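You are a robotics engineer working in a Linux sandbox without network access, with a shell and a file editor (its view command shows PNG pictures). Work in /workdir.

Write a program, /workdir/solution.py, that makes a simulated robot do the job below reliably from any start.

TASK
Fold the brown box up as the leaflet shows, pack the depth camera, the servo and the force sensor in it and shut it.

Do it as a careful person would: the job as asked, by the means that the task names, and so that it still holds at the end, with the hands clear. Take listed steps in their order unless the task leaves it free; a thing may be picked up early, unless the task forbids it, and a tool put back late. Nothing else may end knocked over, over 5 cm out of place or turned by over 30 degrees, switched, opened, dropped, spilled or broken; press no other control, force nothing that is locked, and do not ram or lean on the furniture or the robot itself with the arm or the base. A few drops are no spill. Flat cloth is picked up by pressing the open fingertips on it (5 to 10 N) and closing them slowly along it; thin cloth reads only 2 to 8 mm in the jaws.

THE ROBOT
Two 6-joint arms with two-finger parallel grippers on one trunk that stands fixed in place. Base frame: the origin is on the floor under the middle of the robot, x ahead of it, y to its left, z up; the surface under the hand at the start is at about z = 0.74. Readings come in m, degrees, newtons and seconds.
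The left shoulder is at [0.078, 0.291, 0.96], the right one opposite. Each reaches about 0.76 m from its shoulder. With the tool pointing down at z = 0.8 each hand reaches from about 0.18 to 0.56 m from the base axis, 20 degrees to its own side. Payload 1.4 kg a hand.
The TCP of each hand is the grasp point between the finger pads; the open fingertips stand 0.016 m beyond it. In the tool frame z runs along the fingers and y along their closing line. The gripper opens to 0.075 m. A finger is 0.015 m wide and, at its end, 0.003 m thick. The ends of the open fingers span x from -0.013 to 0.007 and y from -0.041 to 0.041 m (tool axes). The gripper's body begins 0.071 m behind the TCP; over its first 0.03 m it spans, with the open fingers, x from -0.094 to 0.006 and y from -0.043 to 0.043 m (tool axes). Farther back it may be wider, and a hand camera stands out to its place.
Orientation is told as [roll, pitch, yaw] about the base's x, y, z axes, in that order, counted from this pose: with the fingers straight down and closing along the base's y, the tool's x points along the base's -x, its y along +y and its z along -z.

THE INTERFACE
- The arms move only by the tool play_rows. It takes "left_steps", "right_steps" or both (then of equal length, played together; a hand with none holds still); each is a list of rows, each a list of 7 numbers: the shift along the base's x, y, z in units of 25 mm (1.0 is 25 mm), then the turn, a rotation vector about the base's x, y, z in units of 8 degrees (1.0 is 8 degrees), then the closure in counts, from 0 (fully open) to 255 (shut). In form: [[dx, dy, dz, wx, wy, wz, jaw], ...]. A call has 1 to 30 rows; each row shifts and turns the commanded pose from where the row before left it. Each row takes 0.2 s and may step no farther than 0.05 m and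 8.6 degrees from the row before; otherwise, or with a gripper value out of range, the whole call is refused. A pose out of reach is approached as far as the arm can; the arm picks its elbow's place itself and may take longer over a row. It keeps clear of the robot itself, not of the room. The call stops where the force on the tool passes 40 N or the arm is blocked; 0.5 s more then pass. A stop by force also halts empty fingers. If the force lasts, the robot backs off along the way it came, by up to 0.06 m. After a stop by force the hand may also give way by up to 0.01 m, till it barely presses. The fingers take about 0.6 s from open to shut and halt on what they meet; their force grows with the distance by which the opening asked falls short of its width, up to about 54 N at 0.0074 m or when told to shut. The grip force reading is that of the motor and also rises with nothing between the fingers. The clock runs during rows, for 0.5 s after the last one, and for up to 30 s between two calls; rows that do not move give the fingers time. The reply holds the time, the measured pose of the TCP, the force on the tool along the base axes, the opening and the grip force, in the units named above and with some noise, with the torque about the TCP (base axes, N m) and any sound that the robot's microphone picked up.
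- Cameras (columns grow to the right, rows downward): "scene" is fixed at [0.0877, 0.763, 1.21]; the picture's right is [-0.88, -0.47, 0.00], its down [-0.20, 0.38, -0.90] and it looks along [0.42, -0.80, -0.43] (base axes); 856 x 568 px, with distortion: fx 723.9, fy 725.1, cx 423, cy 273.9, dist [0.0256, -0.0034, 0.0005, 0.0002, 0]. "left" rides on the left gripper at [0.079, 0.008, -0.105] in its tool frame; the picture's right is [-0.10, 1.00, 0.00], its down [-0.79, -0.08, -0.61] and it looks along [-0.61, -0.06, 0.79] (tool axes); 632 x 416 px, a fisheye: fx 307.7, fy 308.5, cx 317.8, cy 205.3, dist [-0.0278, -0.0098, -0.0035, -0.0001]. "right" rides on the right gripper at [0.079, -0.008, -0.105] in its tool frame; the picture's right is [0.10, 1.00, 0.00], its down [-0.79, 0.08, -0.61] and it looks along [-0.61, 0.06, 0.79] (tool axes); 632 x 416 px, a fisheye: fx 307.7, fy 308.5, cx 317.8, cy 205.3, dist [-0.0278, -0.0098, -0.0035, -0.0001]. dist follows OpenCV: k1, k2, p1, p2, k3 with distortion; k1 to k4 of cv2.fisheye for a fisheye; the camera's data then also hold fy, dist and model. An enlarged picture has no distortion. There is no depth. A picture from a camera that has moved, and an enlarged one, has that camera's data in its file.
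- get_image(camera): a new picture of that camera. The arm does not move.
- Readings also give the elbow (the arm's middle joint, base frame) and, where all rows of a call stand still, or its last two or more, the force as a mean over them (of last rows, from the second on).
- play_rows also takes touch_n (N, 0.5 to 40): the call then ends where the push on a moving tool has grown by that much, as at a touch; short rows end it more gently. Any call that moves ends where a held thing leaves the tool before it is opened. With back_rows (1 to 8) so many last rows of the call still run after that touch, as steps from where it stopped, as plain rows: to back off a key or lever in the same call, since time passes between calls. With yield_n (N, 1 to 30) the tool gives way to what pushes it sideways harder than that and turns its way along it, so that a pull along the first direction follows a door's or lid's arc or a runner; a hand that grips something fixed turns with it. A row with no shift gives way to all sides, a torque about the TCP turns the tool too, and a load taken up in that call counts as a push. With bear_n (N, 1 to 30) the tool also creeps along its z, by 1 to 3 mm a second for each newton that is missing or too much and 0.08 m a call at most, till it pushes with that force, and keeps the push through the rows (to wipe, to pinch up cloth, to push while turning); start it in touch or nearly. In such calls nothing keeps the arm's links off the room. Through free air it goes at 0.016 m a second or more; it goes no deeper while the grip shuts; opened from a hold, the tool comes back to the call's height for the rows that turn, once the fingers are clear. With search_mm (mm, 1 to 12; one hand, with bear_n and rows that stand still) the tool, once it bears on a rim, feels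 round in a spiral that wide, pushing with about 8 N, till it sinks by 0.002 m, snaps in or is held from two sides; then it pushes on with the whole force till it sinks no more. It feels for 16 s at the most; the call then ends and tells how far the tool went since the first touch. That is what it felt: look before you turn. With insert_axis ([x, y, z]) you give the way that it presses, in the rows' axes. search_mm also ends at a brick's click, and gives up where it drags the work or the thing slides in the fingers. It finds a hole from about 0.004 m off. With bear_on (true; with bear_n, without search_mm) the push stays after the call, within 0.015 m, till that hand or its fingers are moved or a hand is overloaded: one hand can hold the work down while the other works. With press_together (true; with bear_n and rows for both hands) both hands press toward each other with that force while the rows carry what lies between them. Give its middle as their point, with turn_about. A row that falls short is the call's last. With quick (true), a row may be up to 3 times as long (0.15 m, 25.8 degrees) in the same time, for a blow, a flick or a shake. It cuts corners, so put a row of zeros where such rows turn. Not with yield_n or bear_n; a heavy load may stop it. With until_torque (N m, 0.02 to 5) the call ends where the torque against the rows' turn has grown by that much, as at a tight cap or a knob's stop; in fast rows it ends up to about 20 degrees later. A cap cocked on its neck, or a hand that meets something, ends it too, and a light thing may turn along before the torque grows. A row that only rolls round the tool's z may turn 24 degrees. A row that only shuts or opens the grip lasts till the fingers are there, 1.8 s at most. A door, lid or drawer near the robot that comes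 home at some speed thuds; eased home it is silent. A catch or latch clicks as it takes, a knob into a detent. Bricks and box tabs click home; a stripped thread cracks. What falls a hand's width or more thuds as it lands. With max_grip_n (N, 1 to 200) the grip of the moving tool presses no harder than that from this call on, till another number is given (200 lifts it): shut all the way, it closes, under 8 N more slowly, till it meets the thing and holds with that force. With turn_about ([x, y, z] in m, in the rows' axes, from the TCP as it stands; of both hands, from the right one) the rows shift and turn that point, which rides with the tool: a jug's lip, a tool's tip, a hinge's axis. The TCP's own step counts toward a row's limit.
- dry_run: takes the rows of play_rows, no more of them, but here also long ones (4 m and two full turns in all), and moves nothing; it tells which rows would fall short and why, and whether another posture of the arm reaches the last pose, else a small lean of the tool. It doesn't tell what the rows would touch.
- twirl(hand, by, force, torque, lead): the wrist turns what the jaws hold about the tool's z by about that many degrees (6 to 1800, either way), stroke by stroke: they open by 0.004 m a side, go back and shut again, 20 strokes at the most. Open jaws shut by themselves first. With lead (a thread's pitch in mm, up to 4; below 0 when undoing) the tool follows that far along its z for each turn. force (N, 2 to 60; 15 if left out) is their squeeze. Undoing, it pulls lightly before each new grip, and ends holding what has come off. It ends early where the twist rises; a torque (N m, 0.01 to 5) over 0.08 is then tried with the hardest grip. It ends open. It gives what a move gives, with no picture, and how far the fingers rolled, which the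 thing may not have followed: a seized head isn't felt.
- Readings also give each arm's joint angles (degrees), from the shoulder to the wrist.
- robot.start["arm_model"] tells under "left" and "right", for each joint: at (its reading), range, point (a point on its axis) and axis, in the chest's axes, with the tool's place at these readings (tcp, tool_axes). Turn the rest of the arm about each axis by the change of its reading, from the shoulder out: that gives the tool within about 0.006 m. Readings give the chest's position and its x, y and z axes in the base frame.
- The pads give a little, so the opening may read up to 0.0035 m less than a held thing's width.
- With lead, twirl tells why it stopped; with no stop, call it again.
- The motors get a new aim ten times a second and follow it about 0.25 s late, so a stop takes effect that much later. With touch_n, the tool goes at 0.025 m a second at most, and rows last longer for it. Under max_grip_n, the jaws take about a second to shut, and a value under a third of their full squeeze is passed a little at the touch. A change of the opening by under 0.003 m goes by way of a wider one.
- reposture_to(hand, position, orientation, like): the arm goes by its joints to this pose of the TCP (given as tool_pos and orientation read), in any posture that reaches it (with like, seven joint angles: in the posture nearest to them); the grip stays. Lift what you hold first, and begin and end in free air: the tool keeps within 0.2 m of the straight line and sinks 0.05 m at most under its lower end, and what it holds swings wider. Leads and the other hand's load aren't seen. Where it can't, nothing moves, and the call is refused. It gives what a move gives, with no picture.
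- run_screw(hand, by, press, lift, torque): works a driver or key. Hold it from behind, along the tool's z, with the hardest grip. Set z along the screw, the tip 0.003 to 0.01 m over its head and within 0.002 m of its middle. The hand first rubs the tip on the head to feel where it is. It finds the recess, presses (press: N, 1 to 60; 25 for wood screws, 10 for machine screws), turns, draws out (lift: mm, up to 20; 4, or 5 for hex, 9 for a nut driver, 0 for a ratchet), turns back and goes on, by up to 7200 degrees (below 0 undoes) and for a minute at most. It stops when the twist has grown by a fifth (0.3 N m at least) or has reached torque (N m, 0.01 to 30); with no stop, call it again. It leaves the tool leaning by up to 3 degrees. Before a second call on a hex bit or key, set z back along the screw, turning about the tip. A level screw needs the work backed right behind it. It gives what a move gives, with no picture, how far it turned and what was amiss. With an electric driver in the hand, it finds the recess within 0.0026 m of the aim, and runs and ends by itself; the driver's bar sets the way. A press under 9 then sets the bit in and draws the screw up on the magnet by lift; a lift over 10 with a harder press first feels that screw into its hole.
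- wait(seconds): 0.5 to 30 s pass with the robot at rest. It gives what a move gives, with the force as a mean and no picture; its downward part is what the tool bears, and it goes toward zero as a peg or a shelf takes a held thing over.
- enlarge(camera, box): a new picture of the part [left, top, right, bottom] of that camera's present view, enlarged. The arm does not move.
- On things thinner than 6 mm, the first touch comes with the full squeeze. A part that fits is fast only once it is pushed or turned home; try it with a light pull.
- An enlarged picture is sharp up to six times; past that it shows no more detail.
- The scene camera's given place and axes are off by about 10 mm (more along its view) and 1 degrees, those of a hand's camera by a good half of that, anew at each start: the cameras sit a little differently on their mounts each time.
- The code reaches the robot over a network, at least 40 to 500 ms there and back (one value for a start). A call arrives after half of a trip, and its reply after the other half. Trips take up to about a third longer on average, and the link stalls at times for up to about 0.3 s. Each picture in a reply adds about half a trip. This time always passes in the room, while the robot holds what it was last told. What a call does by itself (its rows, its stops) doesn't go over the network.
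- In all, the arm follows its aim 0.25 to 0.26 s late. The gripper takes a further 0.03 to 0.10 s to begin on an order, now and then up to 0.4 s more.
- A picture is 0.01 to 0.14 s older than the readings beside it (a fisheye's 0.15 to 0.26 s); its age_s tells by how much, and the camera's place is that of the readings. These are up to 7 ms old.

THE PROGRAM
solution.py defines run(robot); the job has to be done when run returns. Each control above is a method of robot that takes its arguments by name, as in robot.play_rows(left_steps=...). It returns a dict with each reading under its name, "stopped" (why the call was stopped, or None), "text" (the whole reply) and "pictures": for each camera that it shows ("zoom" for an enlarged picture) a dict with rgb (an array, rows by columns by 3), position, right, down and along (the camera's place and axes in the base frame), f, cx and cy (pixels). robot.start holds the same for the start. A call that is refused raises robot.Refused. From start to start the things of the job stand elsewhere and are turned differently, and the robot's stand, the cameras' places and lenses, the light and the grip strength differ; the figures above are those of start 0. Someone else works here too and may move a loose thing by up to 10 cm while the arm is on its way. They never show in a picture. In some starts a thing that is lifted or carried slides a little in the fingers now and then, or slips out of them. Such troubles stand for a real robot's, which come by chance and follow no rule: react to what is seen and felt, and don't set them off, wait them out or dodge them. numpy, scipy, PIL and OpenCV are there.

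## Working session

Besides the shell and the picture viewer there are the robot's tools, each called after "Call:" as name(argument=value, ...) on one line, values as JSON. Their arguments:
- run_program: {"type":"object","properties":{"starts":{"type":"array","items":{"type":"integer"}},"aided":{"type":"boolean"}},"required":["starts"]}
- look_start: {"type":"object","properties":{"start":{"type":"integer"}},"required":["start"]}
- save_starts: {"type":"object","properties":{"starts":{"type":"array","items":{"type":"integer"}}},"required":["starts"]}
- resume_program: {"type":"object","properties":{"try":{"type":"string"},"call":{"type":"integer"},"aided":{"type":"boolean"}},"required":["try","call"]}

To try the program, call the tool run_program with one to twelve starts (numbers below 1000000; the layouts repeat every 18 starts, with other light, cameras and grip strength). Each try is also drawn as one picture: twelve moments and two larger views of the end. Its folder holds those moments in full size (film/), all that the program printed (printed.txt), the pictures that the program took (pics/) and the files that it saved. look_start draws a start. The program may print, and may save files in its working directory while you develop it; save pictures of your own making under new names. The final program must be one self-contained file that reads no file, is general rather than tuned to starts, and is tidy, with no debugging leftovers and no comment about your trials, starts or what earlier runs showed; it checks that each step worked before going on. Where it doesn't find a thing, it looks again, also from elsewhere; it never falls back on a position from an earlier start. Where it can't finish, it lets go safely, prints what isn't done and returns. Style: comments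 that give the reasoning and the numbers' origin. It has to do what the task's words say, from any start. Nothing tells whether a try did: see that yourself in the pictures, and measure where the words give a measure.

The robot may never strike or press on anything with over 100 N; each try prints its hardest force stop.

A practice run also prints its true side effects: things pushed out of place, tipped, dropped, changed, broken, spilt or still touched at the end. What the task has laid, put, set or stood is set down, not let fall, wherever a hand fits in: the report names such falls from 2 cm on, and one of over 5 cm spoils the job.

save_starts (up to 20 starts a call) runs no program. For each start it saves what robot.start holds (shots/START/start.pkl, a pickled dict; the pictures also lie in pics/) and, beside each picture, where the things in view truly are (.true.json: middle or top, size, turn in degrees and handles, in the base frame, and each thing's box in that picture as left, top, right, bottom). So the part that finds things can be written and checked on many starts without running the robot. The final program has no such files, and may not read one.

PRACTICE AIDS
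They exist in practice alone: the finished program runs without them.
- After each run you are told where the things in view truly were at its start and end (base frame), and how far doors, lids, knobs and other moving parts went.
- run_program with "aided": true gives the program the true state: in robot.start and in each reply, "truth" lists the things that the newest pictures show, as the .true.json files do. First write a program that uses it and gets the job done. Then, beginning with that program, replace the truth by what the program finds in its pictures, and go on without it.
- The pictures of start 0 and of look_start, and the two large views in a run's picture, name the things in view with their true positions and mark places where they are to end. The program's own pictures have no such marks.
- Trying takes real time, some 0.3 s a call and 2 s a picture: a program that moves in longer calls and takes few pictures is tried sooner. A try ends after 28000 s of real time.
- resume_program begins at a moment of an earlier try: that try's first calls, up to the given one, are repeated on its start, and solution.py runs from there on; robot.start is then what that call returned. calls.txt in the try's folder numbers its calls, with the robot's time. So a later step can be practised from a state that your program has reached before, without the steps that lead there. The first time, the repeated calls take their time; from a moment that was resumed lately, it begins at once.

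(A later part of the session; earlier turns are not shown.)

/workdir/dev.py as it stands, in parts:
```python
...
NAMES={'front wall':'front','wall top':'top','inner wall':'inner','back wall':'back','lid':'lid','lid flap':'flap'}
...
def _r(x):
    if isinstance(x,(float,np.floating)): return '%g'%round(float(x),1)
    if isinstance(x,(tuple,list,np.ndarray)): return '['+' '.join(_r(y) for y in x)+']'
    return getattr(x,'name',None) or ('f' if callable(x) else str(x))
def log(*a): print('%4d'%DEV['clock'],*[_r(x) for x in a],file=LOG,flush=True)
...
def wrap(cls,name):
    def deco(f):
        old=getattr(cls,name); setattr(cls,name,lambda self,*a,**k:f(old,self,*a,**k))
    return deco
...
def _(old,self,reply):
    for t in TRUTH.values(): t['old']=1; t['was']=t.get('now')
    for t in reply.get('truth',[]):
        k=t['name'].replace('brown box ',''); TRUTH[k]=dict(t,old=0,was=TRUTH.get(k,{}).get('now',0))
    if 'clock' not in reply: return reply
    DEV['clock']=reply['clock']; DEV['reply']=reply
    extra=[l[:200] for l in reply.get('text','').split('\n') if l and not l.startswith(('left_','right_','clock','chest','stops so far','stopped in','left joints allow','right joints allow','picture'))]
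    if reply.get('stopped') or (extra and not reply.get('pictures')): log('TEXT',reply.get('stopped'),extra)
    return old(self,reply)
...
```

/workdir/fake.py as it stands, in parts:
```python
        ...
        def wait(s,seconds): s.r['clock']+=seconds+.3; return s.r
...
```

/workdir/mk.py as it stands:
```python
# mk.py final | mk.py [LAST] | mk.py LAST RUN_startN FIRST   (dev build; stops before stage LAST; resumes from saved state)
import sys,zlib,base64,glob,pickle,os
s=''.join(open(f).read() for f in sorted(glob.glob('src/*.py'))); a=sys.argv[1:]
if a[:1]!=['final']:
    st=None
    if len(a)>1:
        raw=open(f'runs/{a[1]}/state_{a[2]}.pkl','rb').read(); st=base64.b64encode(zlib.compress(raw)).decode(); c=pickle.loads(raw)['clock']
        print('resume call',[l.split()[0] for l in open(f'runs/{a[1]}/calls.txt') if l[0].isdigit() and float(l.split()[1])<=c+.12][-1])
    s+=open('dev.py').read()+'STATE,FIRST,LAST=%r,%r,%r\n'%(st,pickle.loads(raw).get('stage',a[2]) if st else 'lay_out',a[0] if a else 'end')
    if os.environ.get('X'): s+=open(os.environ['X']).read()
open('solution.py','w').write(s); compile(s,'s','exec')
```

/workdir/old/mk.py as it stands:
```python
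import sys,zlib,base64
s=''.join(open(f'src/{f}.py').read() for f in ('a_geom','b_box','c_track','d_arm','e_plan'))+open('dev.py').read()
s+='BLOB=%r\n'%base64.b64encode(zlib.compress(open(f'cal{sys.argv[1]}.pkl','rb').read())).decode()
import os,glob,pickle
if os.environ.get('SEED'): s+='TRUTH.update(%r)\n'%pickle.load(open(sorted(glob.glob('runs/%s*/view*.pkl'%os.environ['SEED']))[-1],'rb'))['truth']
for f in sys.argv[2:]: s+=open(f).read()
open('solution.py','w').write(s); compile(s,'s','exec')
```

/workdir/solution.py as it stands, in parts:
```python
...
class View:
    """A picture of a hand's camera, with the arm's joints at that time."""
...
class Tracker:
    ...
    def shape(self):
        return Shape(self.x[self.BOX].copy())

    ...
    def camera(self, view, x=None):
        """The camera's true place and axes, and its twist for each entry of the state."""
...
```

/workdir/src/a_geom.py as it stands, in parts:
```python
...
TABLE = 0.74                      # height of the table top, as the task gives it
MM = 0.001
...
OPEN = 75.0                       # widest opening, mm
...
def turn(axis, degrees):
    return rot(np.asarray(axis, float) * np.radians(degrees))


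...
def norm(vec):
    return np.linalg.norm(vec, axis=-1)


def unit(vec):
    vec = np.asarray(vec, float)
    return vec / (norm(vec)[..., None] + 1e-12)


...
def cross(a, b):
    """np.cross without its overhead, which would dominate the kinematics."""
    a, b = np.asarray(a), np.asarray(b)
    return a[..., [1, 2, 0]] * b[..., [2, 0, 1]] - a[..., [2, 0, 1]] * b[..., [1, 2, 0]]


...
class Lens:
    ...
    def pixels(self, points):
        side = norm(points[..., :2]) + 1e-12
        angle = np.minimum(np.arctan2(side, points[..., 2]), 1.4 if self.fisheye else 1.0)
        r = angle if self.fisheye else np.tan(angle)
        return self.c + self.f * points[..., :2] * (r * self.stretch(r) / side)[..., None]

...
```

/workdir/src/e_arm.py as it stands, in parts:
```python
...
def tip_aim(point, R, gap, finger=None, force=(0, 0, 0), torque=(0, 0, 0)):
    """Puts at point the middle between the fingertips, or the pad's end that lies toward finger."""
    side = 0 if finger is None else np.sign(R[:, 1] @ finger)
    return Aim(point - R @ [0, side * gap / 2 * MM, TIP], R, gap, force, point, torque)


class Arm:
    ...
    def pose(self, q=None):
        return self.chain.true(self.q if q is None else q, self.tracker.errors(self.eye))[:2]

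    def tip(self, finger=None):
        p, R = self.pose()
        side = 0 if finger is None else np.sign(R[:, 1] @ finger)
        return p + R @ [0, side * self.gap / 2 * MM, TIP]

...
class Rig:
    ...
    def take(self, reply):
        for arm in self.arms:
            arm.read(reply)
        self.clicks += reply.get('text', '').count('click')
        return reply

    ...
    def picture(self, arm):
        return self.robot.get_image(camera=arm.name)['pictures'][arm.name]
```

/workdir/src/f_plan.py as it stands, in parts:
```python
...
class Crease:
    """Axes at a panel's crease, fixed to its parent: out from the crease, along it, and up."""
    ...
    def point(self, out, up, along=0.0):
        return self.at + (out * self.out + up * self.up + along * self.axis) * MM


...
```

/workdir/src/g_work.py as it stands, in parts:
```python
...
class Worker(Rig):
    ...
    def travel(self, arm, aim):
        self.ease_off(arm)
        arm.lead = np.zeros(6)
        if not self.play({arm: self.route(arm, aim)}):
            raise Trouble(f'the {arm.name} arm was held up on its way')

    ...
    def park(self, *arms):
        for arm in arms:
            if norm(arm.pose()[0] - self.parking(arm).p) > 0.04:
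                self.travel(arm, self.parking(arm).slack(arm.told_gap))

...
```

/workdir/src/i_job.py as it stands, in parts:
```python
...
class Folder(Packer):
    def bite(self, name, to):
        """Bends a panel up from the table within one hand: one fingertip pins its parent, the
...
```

```bash
cd /workdir && cat src/h_carry.py; ./sm 058 | cut -c1-900
```

```text
# ---------------------------------------------------------------- moving the things and the blank
def laid(points, place):
    """2-D points of the flat blank, or of a thing, when it lies at place (x, y, yaw)."""
    return points[:, :2] @ rot(Z * place[2])[:2, :2].T + place[:2]


class Packer(Worker):
    GRIP = 30          # N: ample for things of 0.1 kg, and gentle on them

    def work_place(self):
        """Where the blank is best worked on: straight across the robot, where both arms reach all
        its creases, as far as the table's edge and the leaflet allow."""
        now = self.tracker.x[Tracker.PLACE]
        ideal = np.array([0.41, -0.07 * np.sign(np.cos(now[2])), np.rint(now[2] / np.pi) * np.pi])
        borne = np.array(mirrored([(92, -120), (92, 69), (87, 242)])) * MM       # what is pressed on
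        foot = self.leaflet[self.leaflet[:, 2] < TABLE + 0.01, :2]

        def cost(off):
            room = norm(laid(RIM_AT, ideal + off)[:, None] - foot).min(initial=1) / MM
            return (((off / [0.03, 0.06, 0.25]) ** 2).sum() + max(0, 30 - room) / 3
                    + max(0, 12 - self.on_table(laid(borne, ideal + off)).min()) / 3)

        return ideal + min(np.mgrid[-0.05:0.11:17j, -0.14:0.14:15j, -0.8:0.8:21j].reshape(3, -1).T, key=cost)

    def drag_way(self):
        """The blank's places on its way to the work place. It is drawn off the leaflet before it turns."""
        now, part = self.tracker.x[Tracker.PLACE], np.linspace(0, 1, 9)[:, None]
        return now + (self.place - now) * part ** [0.7 if self.place[0] < now[0] else 1.3, 1, 1.2]

    def off_place(self):
        """How far (mm) the box's ends are from where they are to be."""
        ends = np.array([(0, -0.1), (0, 0.2)])
        return norm(laid(ends, self.place) - laid(ends, self.tracker.x[Tracker.PLACE])).max() / MM

    def drag(self):
        """Slides the box to its work place under the fingertips of both hands, which grip the
        card about three times as well as the card grips the table."""
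        press, box, ways = 15, self.box, {}
        spots = np.array([(0, -95 if self.angle('front') < 5 else 0), (0, 180)]) * MM
        places = self.drag_way()
        for arm, spot in zip(self.roles(), spots):
            path = np.array([[*laid(spot[None], place)[0], box.t[0][2] + CARD * MM] for place in places])
            turns = np.degrees(places[:, 2] - places[4, 2])

            def plan(_, yaw, lean):
                return [tip_aim(at, turn(Z, by) @ leaning(arm, path[4], yaw, lean), 0) for at, by in zip(path, turns)]

            options = [(0.1 * abs(lean - 15) + 0.02 * abs(yaw), arm, (yaw, lean))
                       for yaw in (0, 45, -45, 90, -90) for lean in (0, 15, 25, 35)]
            ways[arm] = self.choose(plan, options).aims(box)
        self.park(self.roles()[0])
        for arm in self.roles()[::-1]:
            self.travel(arm, ways[arm][0].moved(Z * 0.05))
        self.look(arm)
        if norm(self.box.t[0] - box.t[0]) > 0.015:
            return
        for arm, aims in ways.items():
            arm.pressing = True
            self.bear(arm, aims[0].pushing(-press * Z))
        for k in range(1, len(places)):
            # The hands are soft sideways, so they are told the pull that the table's friction takes.
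            self.play({arm: self.way(arm, [arm.bearing(aims[k].pushing(press * (0.4 * unit(aims[k].at - aims[k - 1].at) - Z)))])
                       for arm, aims in ways.items()}, step=8)
            for arm in ways:
                arm.keep_up(press)
        self.play({arm: [(arm.q, 0)] + self.way(arm, [Aim(*arm.pose(), 0).moved(Z * 0.06)]) for arm in ways}, step=15)
        for arm in ways:
            arm.pressing = False
            self.look(arm)

    def roles(self):
        """The arm on the side of the front wall, and the one on the side of the lid."""
        return self.arms if self.box.R[0][1, 1] < 0 else self.arms[::-1]

    def in_the_way(self, name, at):
        """Whether a thing at a point would be swept by the blank, or hinder the fingers round it."""
        room = np.array([norm(laid(EDGE_AT, place) - at[:2]).min() for place in self.drag_way()]) / MM - THINGS[name][0][0]
        return room[-1] < 35 or room[1:].min() < min(15, room[0]) or inside(
            laid(np.array(mirrored([(90, -160), (90, 270)])) * MM, self.place), at[:2])

    def set_aside(self, name):
        """Puts a thing on the nearest free spot that is within easy reach."""
        at = self.things[name]
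        others = np.vstack([self.leaflet[:, :2]] + [place[:2] for other, place in self.things.items() if other != name])
        foot, spots = self.arms[int(at[1] < 0)].chain.point[0][:2], []
        for spot in sorted(np.mgrid[0.28:0.55:0.02, -0.5:0.51:0.02].reshape(2, -1).T, key=lambda spot: norm(spot - at[:2])):
            if (len(spots) < 3 and norm(spot - foot) < 0.44 and self.on_table(spot) > 60
                    and norm(others - spot).min(initial=1) > 0.095
                    and not any(self.in_the_way(name, spot + off) for off in ring(15)[::12])):
                spots.append(spot)
        turns = np.radians([0, 40, -40, 80, -80])
        self.carry(name, [(abs(by), lambda box, spot=spot, by=by: np.r_[spot, box.t[0][2], self.things[name][2] + by])
                          for spot in spots for by in turns])

    def pack(self, name):
        """The camera lies along the back wall, the other two side by side before it: that leaves
        room for the fingers round each, and for the wings and the flap along the walls."""
        box = self.box
        if name == 'depth camera':
            u, v = 0, 33
        else:
            across = {other: box.local(np.r_[place[:2], TABLE])[0] for other, place in self.things.items()}
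            mate = ({'servo', 'force sensor'} - {name}).pop()
            u, v = np.copysign(39, -across[mate] if self.packed(mate) else across[name] - across.get(mate, 0)), -13
        turns = np.radians(range(0, 360, 45 if name == 'force sensor' else 180))
        try:
            self.carry(name, [(0, lambda box, by=by: np.r_[box.point('base', [u, v, CARD]), box.state[5] + by]) for by in turns])
        except OutOfReach:
            self.set_aside(name)

    def packed(self, name):
        """Whether a thing was last seen inside the walls, clear of the wings' and the flap's way."""
        return name in self.things and (np.abs(self.box.local(thing_points(name, self.things[name]))[:, :2] - [0, 2]) < [80, 56]).all()

    def see_thing(self, view, name, near):
        """Notes where a view shows a thing, sought within 14 cm of a point."""
        place = Map(self.tracker, [view], near[:2], (0.14, 0.14), 2 * MM).find_thing(name)
        if place is None:
            self.things.pop(name, None)
            raise Trouble(f'the {name} is not where it was expected')
        self.things[name] = place

    def carry(self, name, goals):
        """Picks a thing up and sets it down at one of goals: (cost, function of the box that gives x, y, z, yaw)."""
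        (long, wide), rough = THINGS[name][0], self.things[name]

        def plan(box, yaw, pitch, goal):
            place, to = self.things[name], goal(box)
            own = rough[2] + (place[2] - rough[2] + np.pi / 2) % np.pi - np.pi / 2
            R = facing(rot(Z * own) @ turn(Z, yaw) @ Y, 1, 0, pitch)
            low = (6 + 6 * sind(abs(pitch))) * MM          # the fingertips stay above any card
            take = tip_aim(np.r_[place[:2], box.t[0][2] + low], R, min(OPEN, 2 * wide + 26))
            leave = tip_aim(to[:3] + Z * low, rot(Z * (to[3] - own)) @ R, 2 * wide + 9)
            return [take.slack(OPEN).moved(-R[:, 2] * 0.07), take, leave.moved(Z * 0.055), leave]

        yaws = [(0, yaw) for yaw in range(0, 360, 30)] if long == wide else [
            (0.4 * abs(off), side + off) for side in (0, 180) for off in (0, 15, -15)]
        if name == 'servo':
            yaws += [(cost + 12, yaw + 90) for cost, yaw in yaws]
        arm = self.arms[int(rough[1] < 0)]
        action = self.choose(plan, [(cost + extra + 0.15 * abs(pitch), arm, (yaw, pitch, goal)) for cost, yaw in yaws
                                    for pitch in (0, 15, 30, 40, 47, -15, -30) for extra, goal in goals], [name])
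        self.park(self.other(arm))
        self.travel(arm, action.aims(self.box)[0])
        view = self.view(arm)
        self.see_thing(view, name, rough)
        if norm(self.things[name][:2] - rough[:2]) > 0.025:
            return
        hover, take, over, leave = action.aims(self.box)
        way = self.carry_way(arm, name, take, leave)
        self.settle(arm, hover, 1.5)
        if not self.move(arm, take, step=10, touch_n=15):
            self.move(arm, hover)
            raise Trouble(f'the fingers met something on their way to the {name}')
        self.jaws(arm, 0, max_grip_n=self.GRIP)
        held = 1.2 * wide < arm.gap < 62 and self.play({arm: way}, step=20) and arm.gap > 1.2 * wide
        if held:
            # The box may have been moved meanwhile; if it can't be seen past the thing, it is taken to be where it was.
            self.tracker.loosen()
            self.tracker.follow(self.view(arm))
            over, leave = action.aims(self.box)[2:]
            self.settle(arm, leave.slack(0).moved(Z * (arm.pose()[0][2] - leave.p[2])), 1.5)
            self.move(arm, leave.slack(0).moved(-Z * 2 * MM), step=10, touch_n=12)
        elif arm.gap > 1.2 * wide:
            self.move(arm, Aim(*arm.pose(), 0).moved(Z * (take.p[2] - arm.pose()[0][2])), step=10, touch_n=12)
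        here = Aim(*arm.pose(), min(OPEN, arm.gap + 11))
        self.jaws(arm, here.gap)
        self.play({arm: [(loose_joints(arm, here.moved(Z * up), arm.q), gap)
                         for up, gap in ((0.025, here.gap), (0.05, here.gap), (0.09, OPEN))]}, step=15)
        view = self.view(arm)
        self.tracker.loosen()
        self.tracker.follow(view)
        self.see_thing(view, name, here.p)

    def carry_way(self, arm, name, take, leave):
        """A way for a held thing that stays as low as it can and over the table, in case it
        slips: straight, or round either end of the raised lid."""
        box, points, balls = self.box, self.obstacles([name]), arm_balls(self.other(arm), self.other(arm).q)
        first = arm.joints(take, home_joints(arm, take))
        reach = np.array(THINGS[name][0]) * MM + 0.012
        own = rot(Z * self.things[name][2])
        whole = np.degrees(rotvec(leave.R @ take.R.T)[2])
        # Beside the lid the hand is narrowest with its jaws closing across the box.
        narrow = np.degrees(box.state[5] - np.arctan2(take.R[1, 1], take.R[0, 1]))
        narrow = (narrow - whole / 2 + 90) % 180 - 90 + whole / 2
        start, end = box.local(take.at)[1], box.local(leave.at)[1]
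        best = np.inf, None
        for u in (0, 150, -150):
            corners = [np.r_[box.point('base', [u, v, 0])[:2], narrow] for v in (min(start, 200), end) if u]
            corners = [np.r_[take.at[:2], 0], *corners, np.r_[leave.at[:2], whole]]
            stops = [corners[0]] + [stop for a, b in zip(corners, corners[1:])
                                    for stop in np.linspace(a, b, int(norm((b - a) / [0.02, 0.02, 12])) + 2)[1:]]
            q, lifts, aims, cost = first, [], [], 0
            for x, y, by in stops:
                aims.append(tip_aim(np.array([x, y, take.at[2]]), turn(Z, by) @ take.R, leave.gap))
                under = (np.abs((points - aims[-1].at) @ turn(Z, by) @ own)[:, :2] < reach).all(1)
                lift = points[under, 2].max(initial=TABLE + 4 * MM) - TABLE + 0.01
                for lift in np.arange(lift, lift + 0.2, 0.02):
                    q = loose_joints(arm, aims[-1].moved(Z * lift), q)
                    if self.clearance(arm, q, leave.gap, points, balls) > 3:
                        break
                lifts.append(lift)
                cost += 0.02 + lift + 0.3 * (self.on_table(np.array([x, y])) < 15)
            if cost < best[0]:
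                best = cost, [aim.moved(Z * max(lifts[max(0, k - 1):k + 2])) for k, aim in enumerate(aims)]
        way = [(first + arm.lead, 0)]
        for aim in best[1]:
            way.append((loose_joints(arm, aim, way[-1][0]), 0))
        return way
== 058_start0 | 0 survey | 44 drag | 85 drag | 117 drag | 147 bitesi1 s+=15/16 | 193 bitesi1 s+=40/40 | 234 bitesi1 s+=74/84! | 278 bitesi1 s+=77/84! 
  282 TROUBLE bite Trouble('the box is not as it was expected') [alone begin look]
 | 282 recover s+=85/84 | 308 bitesi-1 | 361 bitesi-1 | 402 bitesi-1 s-=10/10 | 444 bitesi-1 | 487 bitesi-1 s-=21/22 <511 limit at 47 N> | 524 bitesi-1 be+=-7/-4 s-=11/10 <552 limit at 43 N> <553 limit at 44 N> | 572 bitesi-1 s+=87/83! s-=28/27 | 618 bitesi-1 s+=88/83! be+=-7/-4! s-=80/80 | 666 push_earbaea1 s+=79/79 be+=87/88 | 708 push_earbaea-1 s-=72/72 be-=90/90 | 757 push_earfrea1 fe+=84/85 | 807 push_earfrea1 fe+=88/88 | 831 push_earfrea-1 fe-=92/92 | 857 square_sidesi1 s+=84/84 | 891 square_sidesi-1 s-=81/81 | 906 biteto | 962 biteto fe+=88/72! | 1008 biteto fe+=88/72! <1027 limit at 41 N> | 1048 biteto to=13/22! in=8/-1! fe+=88/72! | 1096 raise_front fr=44/41 in=-4/1! s+=85/80! 
  1143 TROUBLE raise_front Trouble('the box is not as it was expected') [look]
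 | 1143 recover to=24/24 s+=82/80? fe+=99/86! fe-=96/91! | 1173 drag fe+=99/86! fe-=95/91! | 1216 roll_over fr=35/49! to=50/23! in=-5/2! s+=89/80! s-=87/80! | 1290 roll_over fr=36/49! to=47/23! in=-6/2! s+=89/80! s-=86/80! 
  1294 TROUBLE roll_over Trouble('the box is not as it was expected') [begin look]
 | 1294 recover fr=42/49! to=45/23! in=-7/1! s+=81/80 fe+=89/88 s-=83/80 | 1326 roll_over fr=42/48! to=45/22! in=-7/1! 
  1363 TROUBLE roll_over Trouble('the box is not as it was expected') [begin look]
 | 1363 recover fr=42/48! to=43/22! in=-10/1! 
  1394 EXC roll the inner wall over Trouble('it did not work') [run:2071 inner_wall:1956 step:1912]

== 058_start1 | 0 survey | 48 set_asidese | 89 set_asidefose | 123 drag <139 out of reach> <139 out of reach> <140 out of reach> <141 out of reach> <142 out of reach> <143 out of reach> <144 out of reach> <156 limit at 40 N> <161 limit at 40 N> | 168 drag | 201 bitesi1 s+=10/10 | 251 bitesi1 s+=31/31 | 298 bitesi1 s+=83/84 | 348 bitesi-1 | 404 bitesi-1 s-=26/25 | 456 bitesi-1 s-=82/82 | 499 push_earbaea1 s+=79/78 be+=83/84 | 544 push_earbaea1 be+=88/90 | 568 push_earbaea-1 s-=71/71 be-=88/89 | 617 push_earfrea1 fe+=90/90 | 666 push_earfrea-1 fe-=90/90 | 719 square_sidesi-1 s-=82/82 | 755 biteto to=12/1! in=2/16! | 812 raise_front fr=46/46 to=16/1! in=1/18! | 864 roll_over fr=50/53! to=51/32! in=53/71! s+=88/84! s-=85/82! | 935 roll_over fr=35/23! to=50/32! in=9/74! s+=89/82! s-=85/80! 
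  982 TROUBLE roll_over Trouble('the box is not as it was expected') [look]
 | 982 recover fr=34/23! to=50/31! in=51/74! s+=83/82? s-=82/80 fe-=84/90! | 1018 roll_over fr=32/24! to=49/31! in=50/74! fe-=84/90! 
  1052 TROUBLE roll_over Trouble('the box is not as it was expected') [begin look]
 | 1052 recover fr=21/24 to=47/31! in=60/74! be+=91/90 fe-=89/90 
  1086 EXC roll the inner wall over Trouble('it did not work') [run:2071 inner_wall:1956 step:1912]

== 058_start11 | 0 survey | 42 set_asidese | 76 drag | 104 drag | 133 bitesi1 s+=22/22 | 181 bitesi1 s+=71/71 | 225 bitesi1 s+=86/86 fe+=-11/-10 be+=-11/-10 | 268 bitesi-1 s-=8/9 | 310 bitesi-1 | 353 bitesi-1 s-=26/26 | 394 bitesi-1 s-=78/79 | 436 push_earbaea1 s+=75/75 be+=90/91 | 476 push_earbaea-1 s-=74/74 be-=86/87 | 518 push_earfrea1 fe+=90/91 | 559 push_earfrea-1 fe-=90/91 | 584 square_sidesi1 s+=87/87 | 601 square_sidesi-1 s-=79/79 | 631 biteto to=14/1! in=-3/12! | 687 biteto to=14/1! in=5/22! | 732 raise_front fr=46/47 to=19/1! in=7/24! | 779 roll_over fr=72/80! to=50/21! in=29/108! ba=0/10! li=0/8! <833 held thing> <834 held thing> 
  849 TROUBLE roll_over Trouble('the box is not as it was expected') [look]
 | 849 recover <863 out of reach> 
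  863 TROUBLE recover Trouble('the left arm was held up on its way') [look_round park travel]
 
  863 EXC roll the inner wall over Trouble('the left arm was held up on its way') [recover:1924 look_round:1135 park:1241 travel:1225]

== 058_start12 | 0 survey | 53 set_asidese <95 stopped in row 2 (left hand): the force on the tool changed by as much as was as> | 100 set_asidefose | 137 drag | 177 drag | 211 bitesi1 s+=7/8 | 263 bitesi1 s+=29/30 | 311 bitesi1 s+=81/81 | 362 bitesi-1 | 414 bitesi-1 s-=24/22 | 464 bitesi-1 s-=11/26! | 518 bitesi-1 s-=12/26! 
  523 TROUBLE bite Trouble('the box is not as it was expected') [alone begin look]
 | 523 recover s-=23/26 | 554 bitesi-1 s-=81/82 | 615 push_earbaea1 s+=76/76 be+=84/85 | 665 push_earbaea1 | 691 push_earbaea-1 s-=76/77 be-=87/88 | 722 push_earfrea1 fe+=90/90 | 778 push_earfrea-1 s-=71/71 fe-=90/91 | 827 square_sidesi1 s+=82/82 | 849 square_sidesi-1 s-=83/82 | 890 biteto to=12/1! in=-0/16! | 952 biteto to=12/-0! in=-0/16! <976 limit at 42 N> <977 limit at 42 N> <981 limit at 42 N> | 997 biteto to=11/1! in=14/27! <1021 limit at 40 N> | 1043 raise_front fr=40/44! to=28/1! in=9/28! | 1098 roll_over fr=48/52! to=49/32! in=58/71! s+=88/82! s-=87/82! | 1175 roll_over fr=35/21! to=50/32! in=7/73! s+=89/80! s-=86/80! 
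  1230 TROUBLE roll_over Trouble('the box is not as it was expected') [look]
 | 1230 recover fr=34/21! to=47/32! in=74/73 s+=83/80? s-=82/80 | 1267 drag <1293 out of reach> 
  1293 TROUBLE drag Trouble('the left arm was held up on its way') [travel]
 
  1293 TROUBLE recover Trouble('the left arm was held up on its way') [drag travel]
 
  1293 EXC roll the inner wall over Trouble('the left arm was held up on its way') [step:1910 recover:1926 drag:1334 travel:1225]

== 058_start15 | 0 survey | 50 set_asidefose | 95 drag | 133 drag | 171 drag | 211 drag | 250 drag | 289 bitesi1 s+=8/10 | 343 bitesi1 s+=18/17 | 393 bitesi1 s+=34/34 | 439 bitesi1 s+=78/79 | 489 bitesi-1 | 540 bitesi-1 s-=10/11 | 596 bitesi-1 s-=14/15 | 644 bitesi-1 s-=19/19 <674 blocked> | 690 bitesi-1 s-=61/62 <726 limit at 43 N> | 743 bitesi-1 s-=84/85 fe-=-5/-6 be-=-5/-6 | 795 push_earbaea1 s+=74/74 be+=85/86 | 845 push_earbaea-1 s-=76/76 be-=89/90 | 893 push_earfrea1 s+=70/71 fe+=88/87 | 954 push_earfrea-1 fe-=91/92 | 1012 square_sidesi1 s+=79/80 | 1049 square_sidesi1 | 1065 square_sidesi1 
  1081 EXC square a side Trouble('it did not work') [run:2071 ears:1949 step:1912]

== 058_start2 | 0 survey | 43 set_asidese | 81 drag | 112 drag | 140 bitesi1 s+=24/24 | 185 bitesi1 s+=78/80 | 226 bitesi-1 s-=9/9 | 276 bitesi-1 | 315 bitesi-1 | 358 bitesi-1 | 403 bitesi-1 | 446 bitesi-1 | 489 bitesi-1 s-=19/22 | 535 bitesi-1 s+=82/78! s-=35/34 
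  578 EXC fold a side up Trouble('it did not work') [run:2071 sides:1942 step:1912]

== 058_start3 | 0 survey | 44 drag | 79 drag | 113 bitesi1 | 160 bitesi1 s+=25/24 | 209 bitesi1 s+=37/36 | 251 bitesi1 s+=65/66 <271 limit at 40 N> <272 limit at 41 N> <274 limit at 40 N> <275 limit at 43 N> | 293 bitesi1 s+=87/88 fe+=-17/-16 be+=-16/-16 | 339 bitesi-1 <370 limit at 40 N> | 385 bitesi-1 s-=24/24 | 433 bitesi-1 s-=62/62 | 484 bitesi-1 s-=85/86 fe-=-13/-13 be-=-12/-13 | 532 push_earbaea1 s+=82/82 be+=83/85 | 574 push_earbaea1 be+=92/93 | 599 push_earbaea-1 | 630 push_earbaea-1 s-=74/74 be-=90/90 | 659 push_earfrea1 s+=49/76? fe+=50/52 | 711 push_earfrea1 s+=44/43 fe+=86/87 | 737 push_earfrea-1 s-=77/78 fe-=97/97 | 789 square_sidesi1 s+=67/43! 
  824 TROUBLE square_side Trouble('the box is not as it was expected') [look]
 | 824 recover s+=58/43! be+=100/93! | 856 drag s+=57/43! be+=101/93! <887 limit at 45 N> | 899 square_sidesi1 s+=67/43! be+=101/93! 
  928 TROUBLE square_side Trouble('the box is not as it was expected') [look]
 | 928 recover s+=59/43! be+=99/93! | 959 drag s+=58/43! be+=101/93! | 997 square_sidesi1 s+=67/43! be+=101/93! 
  1026 TROUBLE square_side Trouble('the box is not as it was expected') [look]
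 | 1026 recover s+=58/43! fe+=68/86! be+=99/93! 
  1058 EXC square a side Trouble('it did not work') [run:2071 ears:1949 step:1912]

== 058_start8 | 0 survey | 40 set_asidese | 78 set_asidefose | 99 drag | 132 drag | 160 bitesi1 s+=13/13 | 205 bitesi1 <224 limit at 40 N> | 243 bitesi1 s+=22/22 <270 limit at 40 N> | 283 bitesi1 s+=25/25 <302 limit at 40 N> | 324 bitesi1 s+=30/31 <339 limit at 40 N> <343 limit at 40 N> <345 limit at 40 N> | 364 bitesi1 s+=80/80 | 410 bitesi-1 s-=15/15 | 461 bitesi-1 s-=25/24 <489 blocked> <491 limit at 42 N> | 506 bitesi-1 s-=18/18 <534 limit at 42 N> <537 limit at 41 N> | 552 bitesi-1 s-=33/32 | 596 bitesi-1 s-=84/82 | 643 push_earbaea1 s+=67/68 be+=91/92 | 684 push_earbaea-1 
  684 TROUBLE push_ear OutOfReach('no posture reaches the work') [choose]
 | 684 recover | 717 drag <738 limit at 47 N> | 754 push_earbaea-1 be-=35/34 | 800 push_earbaea-1 s-=69/68 be-=88/89 | 851 push_earfrea1 s+=73/72 fe+=89/90 | 897 push_earfrea-1 s-=72/72 fe-=90/90 | 920 square_sidesi1 s+=81/81 | 955 square_sidesi-1 s-=83/83 | 965 biteto to=13/1! in=-10/5! | 1019 biteto to=13/1! in=-4/12! | 1062 biteto to=12/1! in=6/20! | 1106 raise_front fr=46/46 to=21/1! in=-1/22! | 1156 roll_over fr=33/48! to=45/1! in=1/16! s+=90/80! s-=89/82! 
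  1225 TROUBLE roll_over Trouble('the box is not as it was expected') [look]
 | 1225 recover fr=35/48! to=50/1! in=-5/16! s+=81/80 be+=73/74 s-=83/82 | 1258 drag fr=34/47! to=50/1! in=-5/16! | 1303 roll_over fr=33/51! to=46/1! in=2/16! s+=88/79! s-=89/82! 
  1365 TROUBLE roll_over Trouble('the box is not as it was expected') [look]
 | 1365 recover fr=38/51! to=45/1! in=-7/16! s+=81/79 s-=83/82 | 1398 roll_over fr=33/51! to=46/1! in=4/23! s+=85/79! s-=88/82! 
  1473 TROUBLE roll_over Trouble('the box is not as it was expected') [look]
 | 1473 recover fr=42/51! to=53/1! in=104/23! s+=81/79 s-=83/82 
  1507 EXC roll the inner wall over Trouble('it did not work') [run:2071 inner_wall:1956 step:1912]
```

View /workdir/start0/pics/000_scene.png

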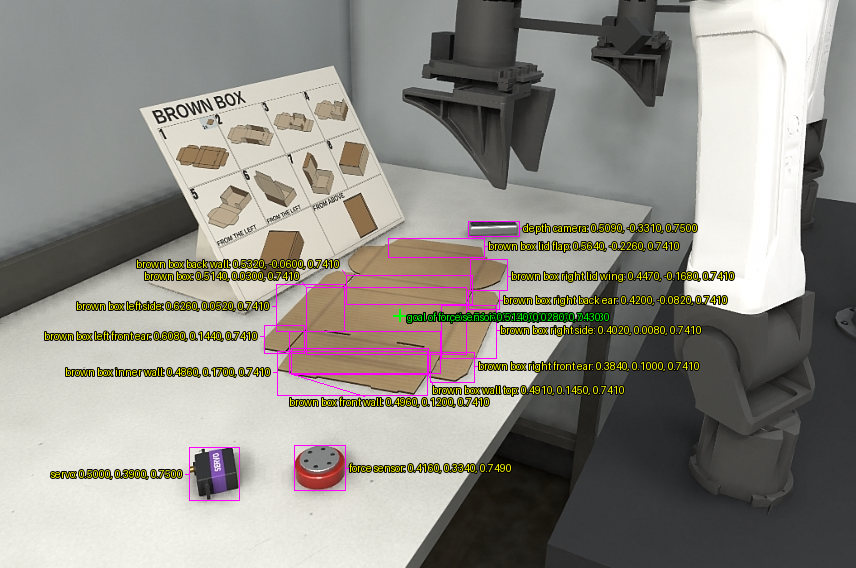

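```bash
cd /workdir && V=1 FROM=226 TO=316 ./lg 058_start2 70 150; cat x/3.py; ls runs/058_start2/state*
```

```text
058_start2/log.txt
 226   look 31 L 173/176,108/119 [421 73 184] [-1 -4 -0]  s+=78/80 fe+=-4/-1 be+=-1/-1
 226 BITE [side -1] 154
 226   use bite left [-1 0 -45] [3.8 7.2 32.1] 0s
 235    . travel l [-107 -45 27] [-6 3 1] g 75 0 
 236   look 32 L 89/115 [421 72 184] [-1 -5 -0] 
 237    . settle l [-104 -46 23] [3 -1 -0] g 75 0 
 239    . settle l [-104 -46 23] [-2 1 -1] g 75 0 
 241    . settle l [-103 -46 22] [1 -1 -2] g 75 0 
 242    . bear l [-103 -44 4] [-1 1 2] g 75 0 
 243    . bear l [-104 -45 1] [-1 0 4] g 75 0 
 243    . bear l [-104 -45 0] [0 0 7] g 74.9 0 
 245    . bear l [-105 -48 -3] [-3 0 22] g 74.3 0 
 247    . bite l [-106 -49 -3] [-2 -0 22] g 66.2 13 
 251    . bite l [-99 -47 -1] [7 0 21] g 65.9 10 s-=11
 254    . bite l [-94 -47 3] [7 0 24] g 63.9 12 s-=26
 258    . bite l [-89 -48 4] [8 -1 22] g 58.2 0 s-=9
 262    . bite l [-82 -47 3] [10 -1 22] g 54.9 0 
 270    . bite l [-96 -49 62] [1 1 -3] g 74.7 0 
 270   use look_across left [30 0] [9.4 9 89.7] 0s
 272    . travel l [-131 -48 64] [-7 2 0] g 74.7 0 
 273   use look_across left [-60 -25] [1.6 25.4 68.7] 0s
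 275    . travel l [-31 -53 61] [5 -2 -2] g 74.7 0 
 276   look 34 L 95/106,112/131 [420 71 184] [-1 -5 -1]  s-=9/9
 276 BITE [side -1] 154
 276   use bite left [-1 0 -45] [4.4 6.1 32.1] 0s
 279    . travel l [-108 -45 25] [-6 1 -0] g 74.7 0 
 280   look 35 L 90/114 [419 72 185] [-2 -4 -0] 
 281    . bear l [-100 -46 1] [-1 0 6] g 74.7 0 
 283    . bear l [-100 -50 -3] [-5 0 25] g 73.9 0 
 286    . bite l [-104 -50 -4] [-3 -0 24] g 66 6 
 287    . bite l [-105 -50 -4] [-2 -0 23] g 63.6 13 
 291    . bite l [-97 -49 -2] [6 1 24] g 62.9 8 s-=20
 294    . bite l [-93 -50 -1] [7 1 25] g 58.3 0 s-=11
 298    . bite l [-89 -50 -0] [6 2 27] g 54.5 0 
 301    . bite l [-84 -49 1] [3 3 33] g 50.7 0 
 310    . bite l [-100 -50 61] [0 -0 -3] g 74.8 0 
 310   use look_across left [30 0] [10.3 8.2 52.1] 0s
 311    . travel l [-132 -49 65] [-7 2 -0] g 74.8 0 
 312   use look_across left [-20 -50] [1.5 12.2 52.6] 0s
 314    . travel l [-78 -51 58] [9 -3 -1] g 74.8 0 
 315   look 37 L 96/107,132/153 [420 71 185] [-0 -5 -0]  s-=11/11
 315 BITE [side -1] 154
 315   use bite left [-1 0 -45] [4.7 5.7 32.1] 0s
class X3:
    def bite(self, name, to):
        """Bends a panel up from the table within one hand: one fingertip pins its parent, the
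        other pad catches its edge, and the jaws close while the hand rolls inward. The opening
        limits how far in the fingertip can stand, so it takes two or three bites to reach to."""
        press, edge = 24, 'inner' if name == 'top' else name
        length = PANELS[name].length + (PANELS['inner'].length if name == 'top' else 0)
        flat = self.bent(edge) < 9
        start, roll = -2.3 * flat, 29        # at first the outer tip is the card's thickness lower

        def inside_by():
            return min(OPEN - 6 - length * cosd(self.bent(edge)), length + 2)

        def plan(box, camera, pitch, along):
            crease, low = Crease(box, name), 1.5 + 6 * sind(abs(pitch))
            return [tip_aim(crease.point(-inside_by(), up, along), facing(crease.out, camera, -by, pitch), gap, -crease.out, -force * Z)
                    for up, by, gap, force in ((max(25, 12 + length * sind(self.bent(edge))), start, OPEN, 0),
                                               (low, start, OPEN, press), (low, roll, 60, press))]

        moving = [other for other, panel in PANELS.items() if PANELS[name].index in panel.line]
        room = 45 if name[0] == 'side' else 18
        # A finger that leans along the crease would reach a flat panel's edge only with its corner.
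        options = [(cost + 0.02 * abs(along) + flat * max(0, abs(stance[1]) - 8), arm, (*stance, along))
                   for cost, arm, stance in stances(self.arms) for along in {0, room, -room}]
        action, (_, down, _) = self.alone(plan, options, moving)
        arm, (camera, pitch, _), crease = action.arm, action.settings, Crease(self.box, name)
        before, reach = self.bent(edge), inside_by()

        def span(by):
            """The opening at which the outer pad lies on the panel, folded as far as goes with this roll."""
            fold = 80 + (to - 80) * by / roll
            return (CARD / 2 * (1 + cosd(fold)) + reach * sind(fold)) / sind(fold - by)

        def pinning(by, gap, force, torque=0.0):
            # The squeeze draws the inner fingertip toward the crease; the arm takes some of that over.
            return tip_aim(arm.tip(-crease.out), facing(crease.out, camera, -by, pitch), gap, -crease.out,
                           -force * (Z + 0.17 * crease.out), crease.axis * torque)

        self.move(arm, down.slack().moved(-Z * 2 * MM), step=15)
        down.torque = -0.3 * flat * crease.axis
        self.bear(arm, down)
        b0=np.array(TRUTH['brown box']['centre']); C=crease; a=arm; key=[k for k,n in NAMES.items() if n==name][0]
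        def show(t):
            sh=(np.array(TRUTH['brown box']['centre'])-b0)@C.out/MM; p=(a.tip(-C.out)-C.at)/MM
            S.append('%s d%.0f f%.0f g%.0f/%.0f A%.0f'%(t,-(p@C.out-sh),a.force[2],a.gap,a.grip,TRUTH[key]['now']))
        S=[]; show('%s %.0f'%(MODE,reach))
        self.move(arm,pinning(start,OPEN,press+arm.boost,-.2*flat),step=8)
        self.jaws(arm,0,max_grip_n=11 if flat else 7); self.wait(.5); show('shut')
        g0=arm.gap; reach=g0+1.5-length*cosd(before); h0=length*sind(before)
        def chord(by):
            s=(h0+reach*sind(by))/length
            return max(span(by),reach*cosd(by)+length*np.sqrt(max(0,1-s*s))-1.5-1.6-2.5*by/roll)
        for k in range(4):
            if MODE=='A':
                aim=pinning(roll*(k+1)/4,arm.gap,press+arm.boost,.1); aim.gap=0
                if before>45 or arm.gap<45: aim.gap=arm.told_gap=span(roll*(k+1)/4)
                self.move(arm,aim,step=8,swing=1.3,max_grip_n=(12,11,10,7)[k] if flat else 7)
            else:
                arm.told_gap=chord(roll*k/4)
                self.move(arm,*[pinning(by,chord(by),press+arm.boost,.1) for by in roll*(k+np.arange(1,7)/6)/4],max_grip_n=200)
            arm.boost += np.clip(0.6 * (press - arm.force[2]), -4, 4); show(k)
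        folded = before > 20 and arm.gap < reach * cosd(roll) + length / 3
        if folded:
            self.move(arm, pinning(roll, span(roll), press + arm.boost, -0.1), step=3, max_grip_n=18); show('over')
        self.wait(5.5 if folded else 3.5); show('held'); log('>',name,'; '.join(S))
        back = [pinning(roll, max(arm.gap + 4, 55), 15 + arm.boost), pinning(roll / 2, OPEN, 8), pinning(0, OPEN, 0)]
        self.move(arm, *back, back[-1].moved(Z * 0.06), step=12)
        self.look_across(arm, crease.out, [('top', 9, 3), ('inner', 8, 10)] if name == 'top' else [(name, before + 25, 35)])

Job.bite=X3.bite
def experiment(job):
    global MODE
    job.lay_out(); k=int(job.things['servo'][1]*1e4)
    for name in (('side',1),('side',-1),('wing',1),('wing',-1)):
        k+=1; MODE='AB'[k%2]
        for i in range(4):
            key=[k for k,n in NAMES.items() if n==name][0]
            if i: job.tracker.guess(name,TRUTH[key]['now'],1)
            if job.angle(name)>76: break
            try: job.bite(name,156)
            except Trouble as e: log('>',e)
    return 1
runs/058_start2/state_0.pkl
runs/058_start2/state_112.pkl
runs/058_start2/state_140.pkl
runs/058_start2/state_185.pkl
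runs/058_start2/state_226.pkl
runs/058_start2/state_276.pkl
runs/058_start2/state_315.pkl
runs/058_start2/state_358.pkl
runs/058_start2/state_403.pkl
runs/058_start2/state_43.pkl
runs/058_start2/state_446.pkl
runs/058_start2/state_489.pkl
runs/058_start2/state_535.pkl
runs/058_start2/state_81.pkl
```

```bash
cd /workdir
cat > x/obs.py <<'E'
OBS=dict(arm=None,pics=[])
def observe(job,arm,target,way,dist=.13,pitch=45,up=.03,half=70):
    """puts arm's camera to look along the level way at target"""
    way=unit(np.array(way)*[1,1,0]); tip=target-way*dist; tip[2]=TABLE+up
    x=-way; R=turn(cross(Z,x),pitch)@np.transpose([x,cross(-Z,x),-Z])
    job.travel(arm,tip_aim(tip,R,OPEN)); job.wait(.8)
    P=job.picture(arm); v=View(arm.eye,P,arm.q,job.casts[arm.eye]); pl,ax,_=job.tracker.camera(v)
    c=v.lens.pixels((target-pl)@ax); h=half*MM/norm(target-pl)*308
    OBS.update(arm=arm,box=[int(c[0]-h),int(c[1]-h*.55),int(c[0]+h),int(c[1]+h*.25)]); log('obs',OBS['box'],norm(target-pl)*1e3)
def snap(job,text=''):
    if OBS['arm'] is None: return
    r=job.take(job.robot.enlarge(camera=OBS['arm'].name,box=OBS['box'])); im=np.ascontiguousarray(r['pictures']['zoom']['rgb'][...,::-1]); im=cv2.resize(im,(700,int(700*im.shape[0]/im.shape[1])))
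    cv2.putText(im,'%d %s'%(DEV['clock'],text),(4,16),0,.55,(0,0,255),2); OBS['pics'].append(im)
def sheet(name,cols=2):
    p=OBS['pics']; 
    if not p: return
    p+=[p[0]*0]*(-len(p)%cols); cv2.imwrite(name+'.jpg',np.vstack([np.hstack(p[i:i+cols]) for i in range(0,len(p),cols)])); OBS['pics']=[]
@wrap(Worker,'park')
def _(old,self,*arms): old(self,*[a for a in arms if a is not OBS['arm']])
def tru(name): return TRUTH[[k for k,n in NAMES.items() if n==name][0]]['now']
E
cat > x/4.py <<'E'
@wrap(Rig,'play')
def _(old,self,ways,*a,**k):
    r=old(self,ways,*a,**k); f=sys._getframe(2)
    while f.f_code.co_name in('move','jaws','<lambda>','_'): f=f.f_back
    if f.f_code.co_name=='bite':
        m=list(ways)[0]; C=f.f_locals['crease']; R=m.pose()[1]; Rt=m.pose(m.told_q)[1]
        t='r%.1f told%.1f g%.1f/%.0f A%.0f in%s'%(np.degrees(np.arcsin(R[:,2]@C.out)),np.degrees(np.arcsin(Rt[:,2]@C.out)),m.gap,m.grip,tru(f.f_locals['name']),_r((m.tip(-C.out)-C.at)@np.transpose([C.out,Z])*1e3))
        log('>',t,np.degrees(m.q),np.degrees(m.told_q-m.q),m.force,m.torque*10); snap(self,t)
    return r
def experiment(job):
    name=('side',-1); C=Crease(job.box,name); job.park(job.arms[0])
    log(np.degrees(job.arms[0].chain.range))
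    observe(job,job.arms[1],C.point(12,0,-45),Y,dist=.19,half=55)
    for i in range(2):
        job.bite(name,154); sheet('s%d'%i)
    return 1
E
cat x/obs.py x/4.py > x/t.py; X=x/t.py python3 mk.py end 058_start2 226
```

```text
resume call 144
```

Call:
resume_program(try="058_start2", call=144, aided=true)

```text
start 2: the program ran to its end; ended at 331 s after 67 calls; force stops 0; side effects: none; picture: runs/059_start2/film.png
truly, at the start (base frame, m): brown box middle [0.456, 0.055, 0.741], turned -166.0 degrees; depth camera middle [0.454, -0.442, 0.75], turned 69.0 degrees; brown box inside top [0.456, 0.053, 0.743], turned -166.0 degrees; servo middle [0.433, 0.245, 0.75], turned -137.0 degrees; force sensor middle [0.553, 0.273, 0.749], turned -71.0 degrees; brown box right back ear middle [0.367, -0.061, 0.741], turned to 0.0 degrees (shut 90.0, open 0.0); brown box right lid wing middle [0.398, -0.145, 0.741], turned to 0.0 degrees (shut 90.0, open 0.0); brown box right side middle [0.345, 0.028, 0.741], turned to 0.0 degrees (shut 90.0, open 0.0); brown box back wall middle [0.478, -0.034, 0.741], turned to -0.0 degrees (shut 90.0, open 0.0); brown box lid middle [0.498, -0.118, 0.741], turned to -0.0 degrees (shut 90.0, open 0.0); brown box right front ear middle [0.323, 0.119, 0.741], turned to -0.0 degrees (shut 90.0, open 0.0); brown box lid flap middle [0.518, -0.198, 0.741], turned to 0.0 degrees (shut 90.0, open 0.0); brown box front wall middle [0.434, 0.144, 0.741], turned to -0.0 degrees (shut 90.0, open 0.0); brown box left lid wing middle [0.6, -0.096, 0.741], turned to 0.0 degrees (shut 90.0, open 0.0); brown box left back ear middle [0.588, -0.006, 0.741], turned to 0.0 degrees (shut 90.0, open 0.0); brown box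 wall top middle [0.428, 0.169, 0.741], turned to -0.0 degrees (shut 90.0, open 0.0)
truly, at the end (base frame, m): brown box middle [0.395, 0.065, 0.741], turned -176.0 degrees; depth camera middle [0.454, -0.442, 0.75], turned 69.0 degrees; brown box inside top [0.395, 0.063, 0.743], turned -176.0 degrees; servo middle [0.423, 0.325, 0.75], turned -137.0 degrees; force sensor middle [0.553, 0.273, 0.749], turned -71.0 degrees; brown box left lid wing middle [0.512, -0.108, 0.742], turned to 0.3 degrees (shut 90.0, open 0.0); brown box left back ear middle [0.501, -0.019, 0.762], turned to -0.7 degrees (shut 90.0, open 0.0); brown box front wall middle [0.388, 0.156, 0.742], turned to 1.1 degrees (shut 90.0, open 0.0); brown box left front ear middle [0.487, 0.166, 0.762], turned to -0.7 degrees (shut 90.0, open 0.0); brown box left side middle [0.494, 0.072, 0.763], turned to 69.1 degrees (shut 90.0, open 0.0); brown box wall top middle [0.386, 0.182, 0.742], turned to 0.4 degrees (shut 90.0, open 0.0); brown box inner wall middle [0.384, 0.208, 0.743], turned to -0.0 degrees (shut 90.0, open 0.0); brown box lid middle [0.408, -0.113, 0.742], turned to -0.1 degrees (shut 90.0, open 0.0); brown box back wall middle [0.401, -0.027, 0.742], turned to 0.1 degrees (shut 90.0, open 0.0); brown box right front ear middle [0.292, 0.152, 0.764], turned to -1.0 degrees (shut 90.0, open 0.0); brown box right side middle [0.299, 0.058, 0.764], turned to 78.9 degrees (shut 90.0, open 0.0)
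truly, parts that move: brown box right back ear turns from 90 (shut) to 0 (open) degrees: 0 at the start, -4.5 to 0.1 on the way, -1.1 at the end; brown box right lid wing turns from 90 (shut) to 0 (open) degrees: 0 at the start, 0 to 0.2 on the way, 0.2 at the end; brown box right side turns from 90 (shut) to 0 (open) degrees: 0 at the start, 0 to 136.8 on the way, 78.9 at the end; brown box back wall turns from 90 (shut) to 0 (open) degrees: -0 at the start, -0.1 to 0.3 on the way, 0.1 at the end; brown box lid turns from 90 (shut) to 0 (open) degrees: -0 at the start, -0.2 to 0.1 on the way, -0.1 at the end; brown box right front ear turns from 90 (shut) to 0 (open) degrees: -0 at the start, -4.5 to 0.1 on the way, -1 at the end; brown box lid flap turns from 90 (shut) to 0 (open) degrees: 0 at the start, 0 to 0.5 on the way, 0.4 at the end; brown box front wall turns from 90 (shut) to 0 (open) degrees: -0 at the start, -0.1 to 1.1 on the way, 1.1 at the end
```

```bash
cd /workdir; ./lg 059 40 200
```

```text
059_start2/log.txt
 232 [[-148 173] [-88 118] [2 175] [-88 88] [2 178] [-118 118]]
 238 obs [259 163 360 204] 332.7
 238 BITE [side -1] 154
 238   use bite left [-1 0 -45] [6.8 7.2 32.1] 0s
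 245   look 2 L 89/112 [421 71 184] [-1 -6 -0] 
 255 > r-2.6 told-0.8 g65.1/5 A0 in[-18.6 -3.6] [16.4 62.4 61.7 58.8 93.2 108] [-0 2.1 -0.7 -1.5 5 1.4] [-4 0.5 24.1] [-2.6 -1.8 -0.1]
 256 > r-2.5 told-0.8 g64.0/19 A0 in[-19 -4.2] [16.4 62.1 62.4 58.3 93.2 108.1] [-0.1 2.4 -1.4 -1 5 1.4] [-1.2 0.5 23.8] [-1 8.6 -1]
 260 > r3.1 told-1.6 g63.6/16 A10 in[-24.8 -5.3] [17.4 54.9 76.2 46.1 94.5 108.6] [0.2 1.9 0.4 4.4 4.4 0.3] [6.2 0.7 25.8] [-1.9 9 -2]
 264 > r12.0 told2.7 g60.8/12 A23 in[-25.5 -7.3] [19 47.5 91.2 30.5 98.2 109.9] [0.3 2 0.4 8.8 2.2 -0.6] [6.5 1.6 25.7] [-2.1 7.5 -2.6]
 267 > r19.5 told7.1 g58.6/10 A34 in[-27.1 -10.7] [20.6 43.1 102.1 17.4 101.9 110.9] [0.2 1.7 1 11.2 0.2 -1.6] [5.9 2.9 25.4] [-1.8 5.6 -2.1]
 271 > r27.7 told11.6 g55.7/6 A44 in[-27.6 -11.9] [22.4 39.7 112.6 2.8 105.6 111.5] [0.2 2.2 0.8 14.4 -1.5 -2.6] [4.4 4.5 31.2] [-1 5.3 -2.2]
 279 > r-0.5 told-1.5 g75.2/0 A21 in[-27.1 60.3] [17.2 54 62.4 64.5 93.7 109.1] [-0.2 0.4 -1.6 2.2 -0.1 0.6] [1.2 -0.3 -2.5] [0.5 -0.6 -0.6]
 279   use look_across left [30 0] [12.3 4.8 84.6] 0s
 282   use look_across left [-60 -25] [1.9 22.6 72.7] 0s
 285   look 4 L 76/98,114/139 [422 71 184] [-1 -5 -0]  s-=18/21!
 285 BITE [side -1] 154
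 285   use bite left [1 10 -45] [3.7 11.6 40.1] 0s
 293   look 5 L 130/140 [421 70 184] [-2 -6 -0] 
 307 > r-0.8 told1.1 g68.4/11 A21 in[-26 -2.2] [22.8 62.4 60.1 53.5 82.8 -64.8] [-0.2 0.6 2.2 -5.1 -0 -0.7] [-3.6 0.8 21.7] [-0.1 6.6 0.5]
 309 > r10.3 told-3.1 g62.3/6 A44 in[-39.2 -5.8] [25.8 48.5 88 28.5 87.1 -64.2] [0.3 1.4 1.9 8.9 -6.1 3.9] [11.7 3.9 24.8] [-0.3 5.6 -1.1]
 311 > r17.2 told0.7 g55.7/11 A54 in[-49 -9.8] [28.6 43.1 101 14.6 91.4 -62.5] [0.4 1.3 2.2 11.3 -7.9 4.8] [10.1 4 27.3] [-1.3 2.4 -1.2]
 313 > r26.0 told5.6 g50.7/7 A67 in[-49.1 -10.5] [31.5 40.1 110.9 0.5 97.7 -61.5] [0.5 1.3 2.3 13.9 -10.7 6] [12.3 6.1 26.5] [-1.2 0.5 -0.5]
 315 > r30.0 told10.7 g20.8/0 A114 in[-50.5 -10.8] [33.9 39.1 118.2 -8.9 101 -60.6] [0.2 1.4 1.7 13.5 -10.4 5.9] [4.6 5.4 26.9] [-0.7 -0.8 -1.2]
 324 > r0.1 told0.2 g74.6/0 A69 in[-39.4 64.9] [24.4 54.4 59.4 60.8 83 -63.4] [-0.1 -0.8 0.6 0.1 -0.3 0] [1.2 -0.1 -3.5] [0.6 -0.6 0.5]
 324   use look_across left [30 -25] [6.5 3 43.5] 0s
 327   use look_across left [-90 0] [0.1 28.5 47.7] 0s
 330   look 7 L 143/152,97/136 [396 61 184] [1 -4 0]  s-=70/69
```

View /workdir/runs/059_start2/s0.jpg

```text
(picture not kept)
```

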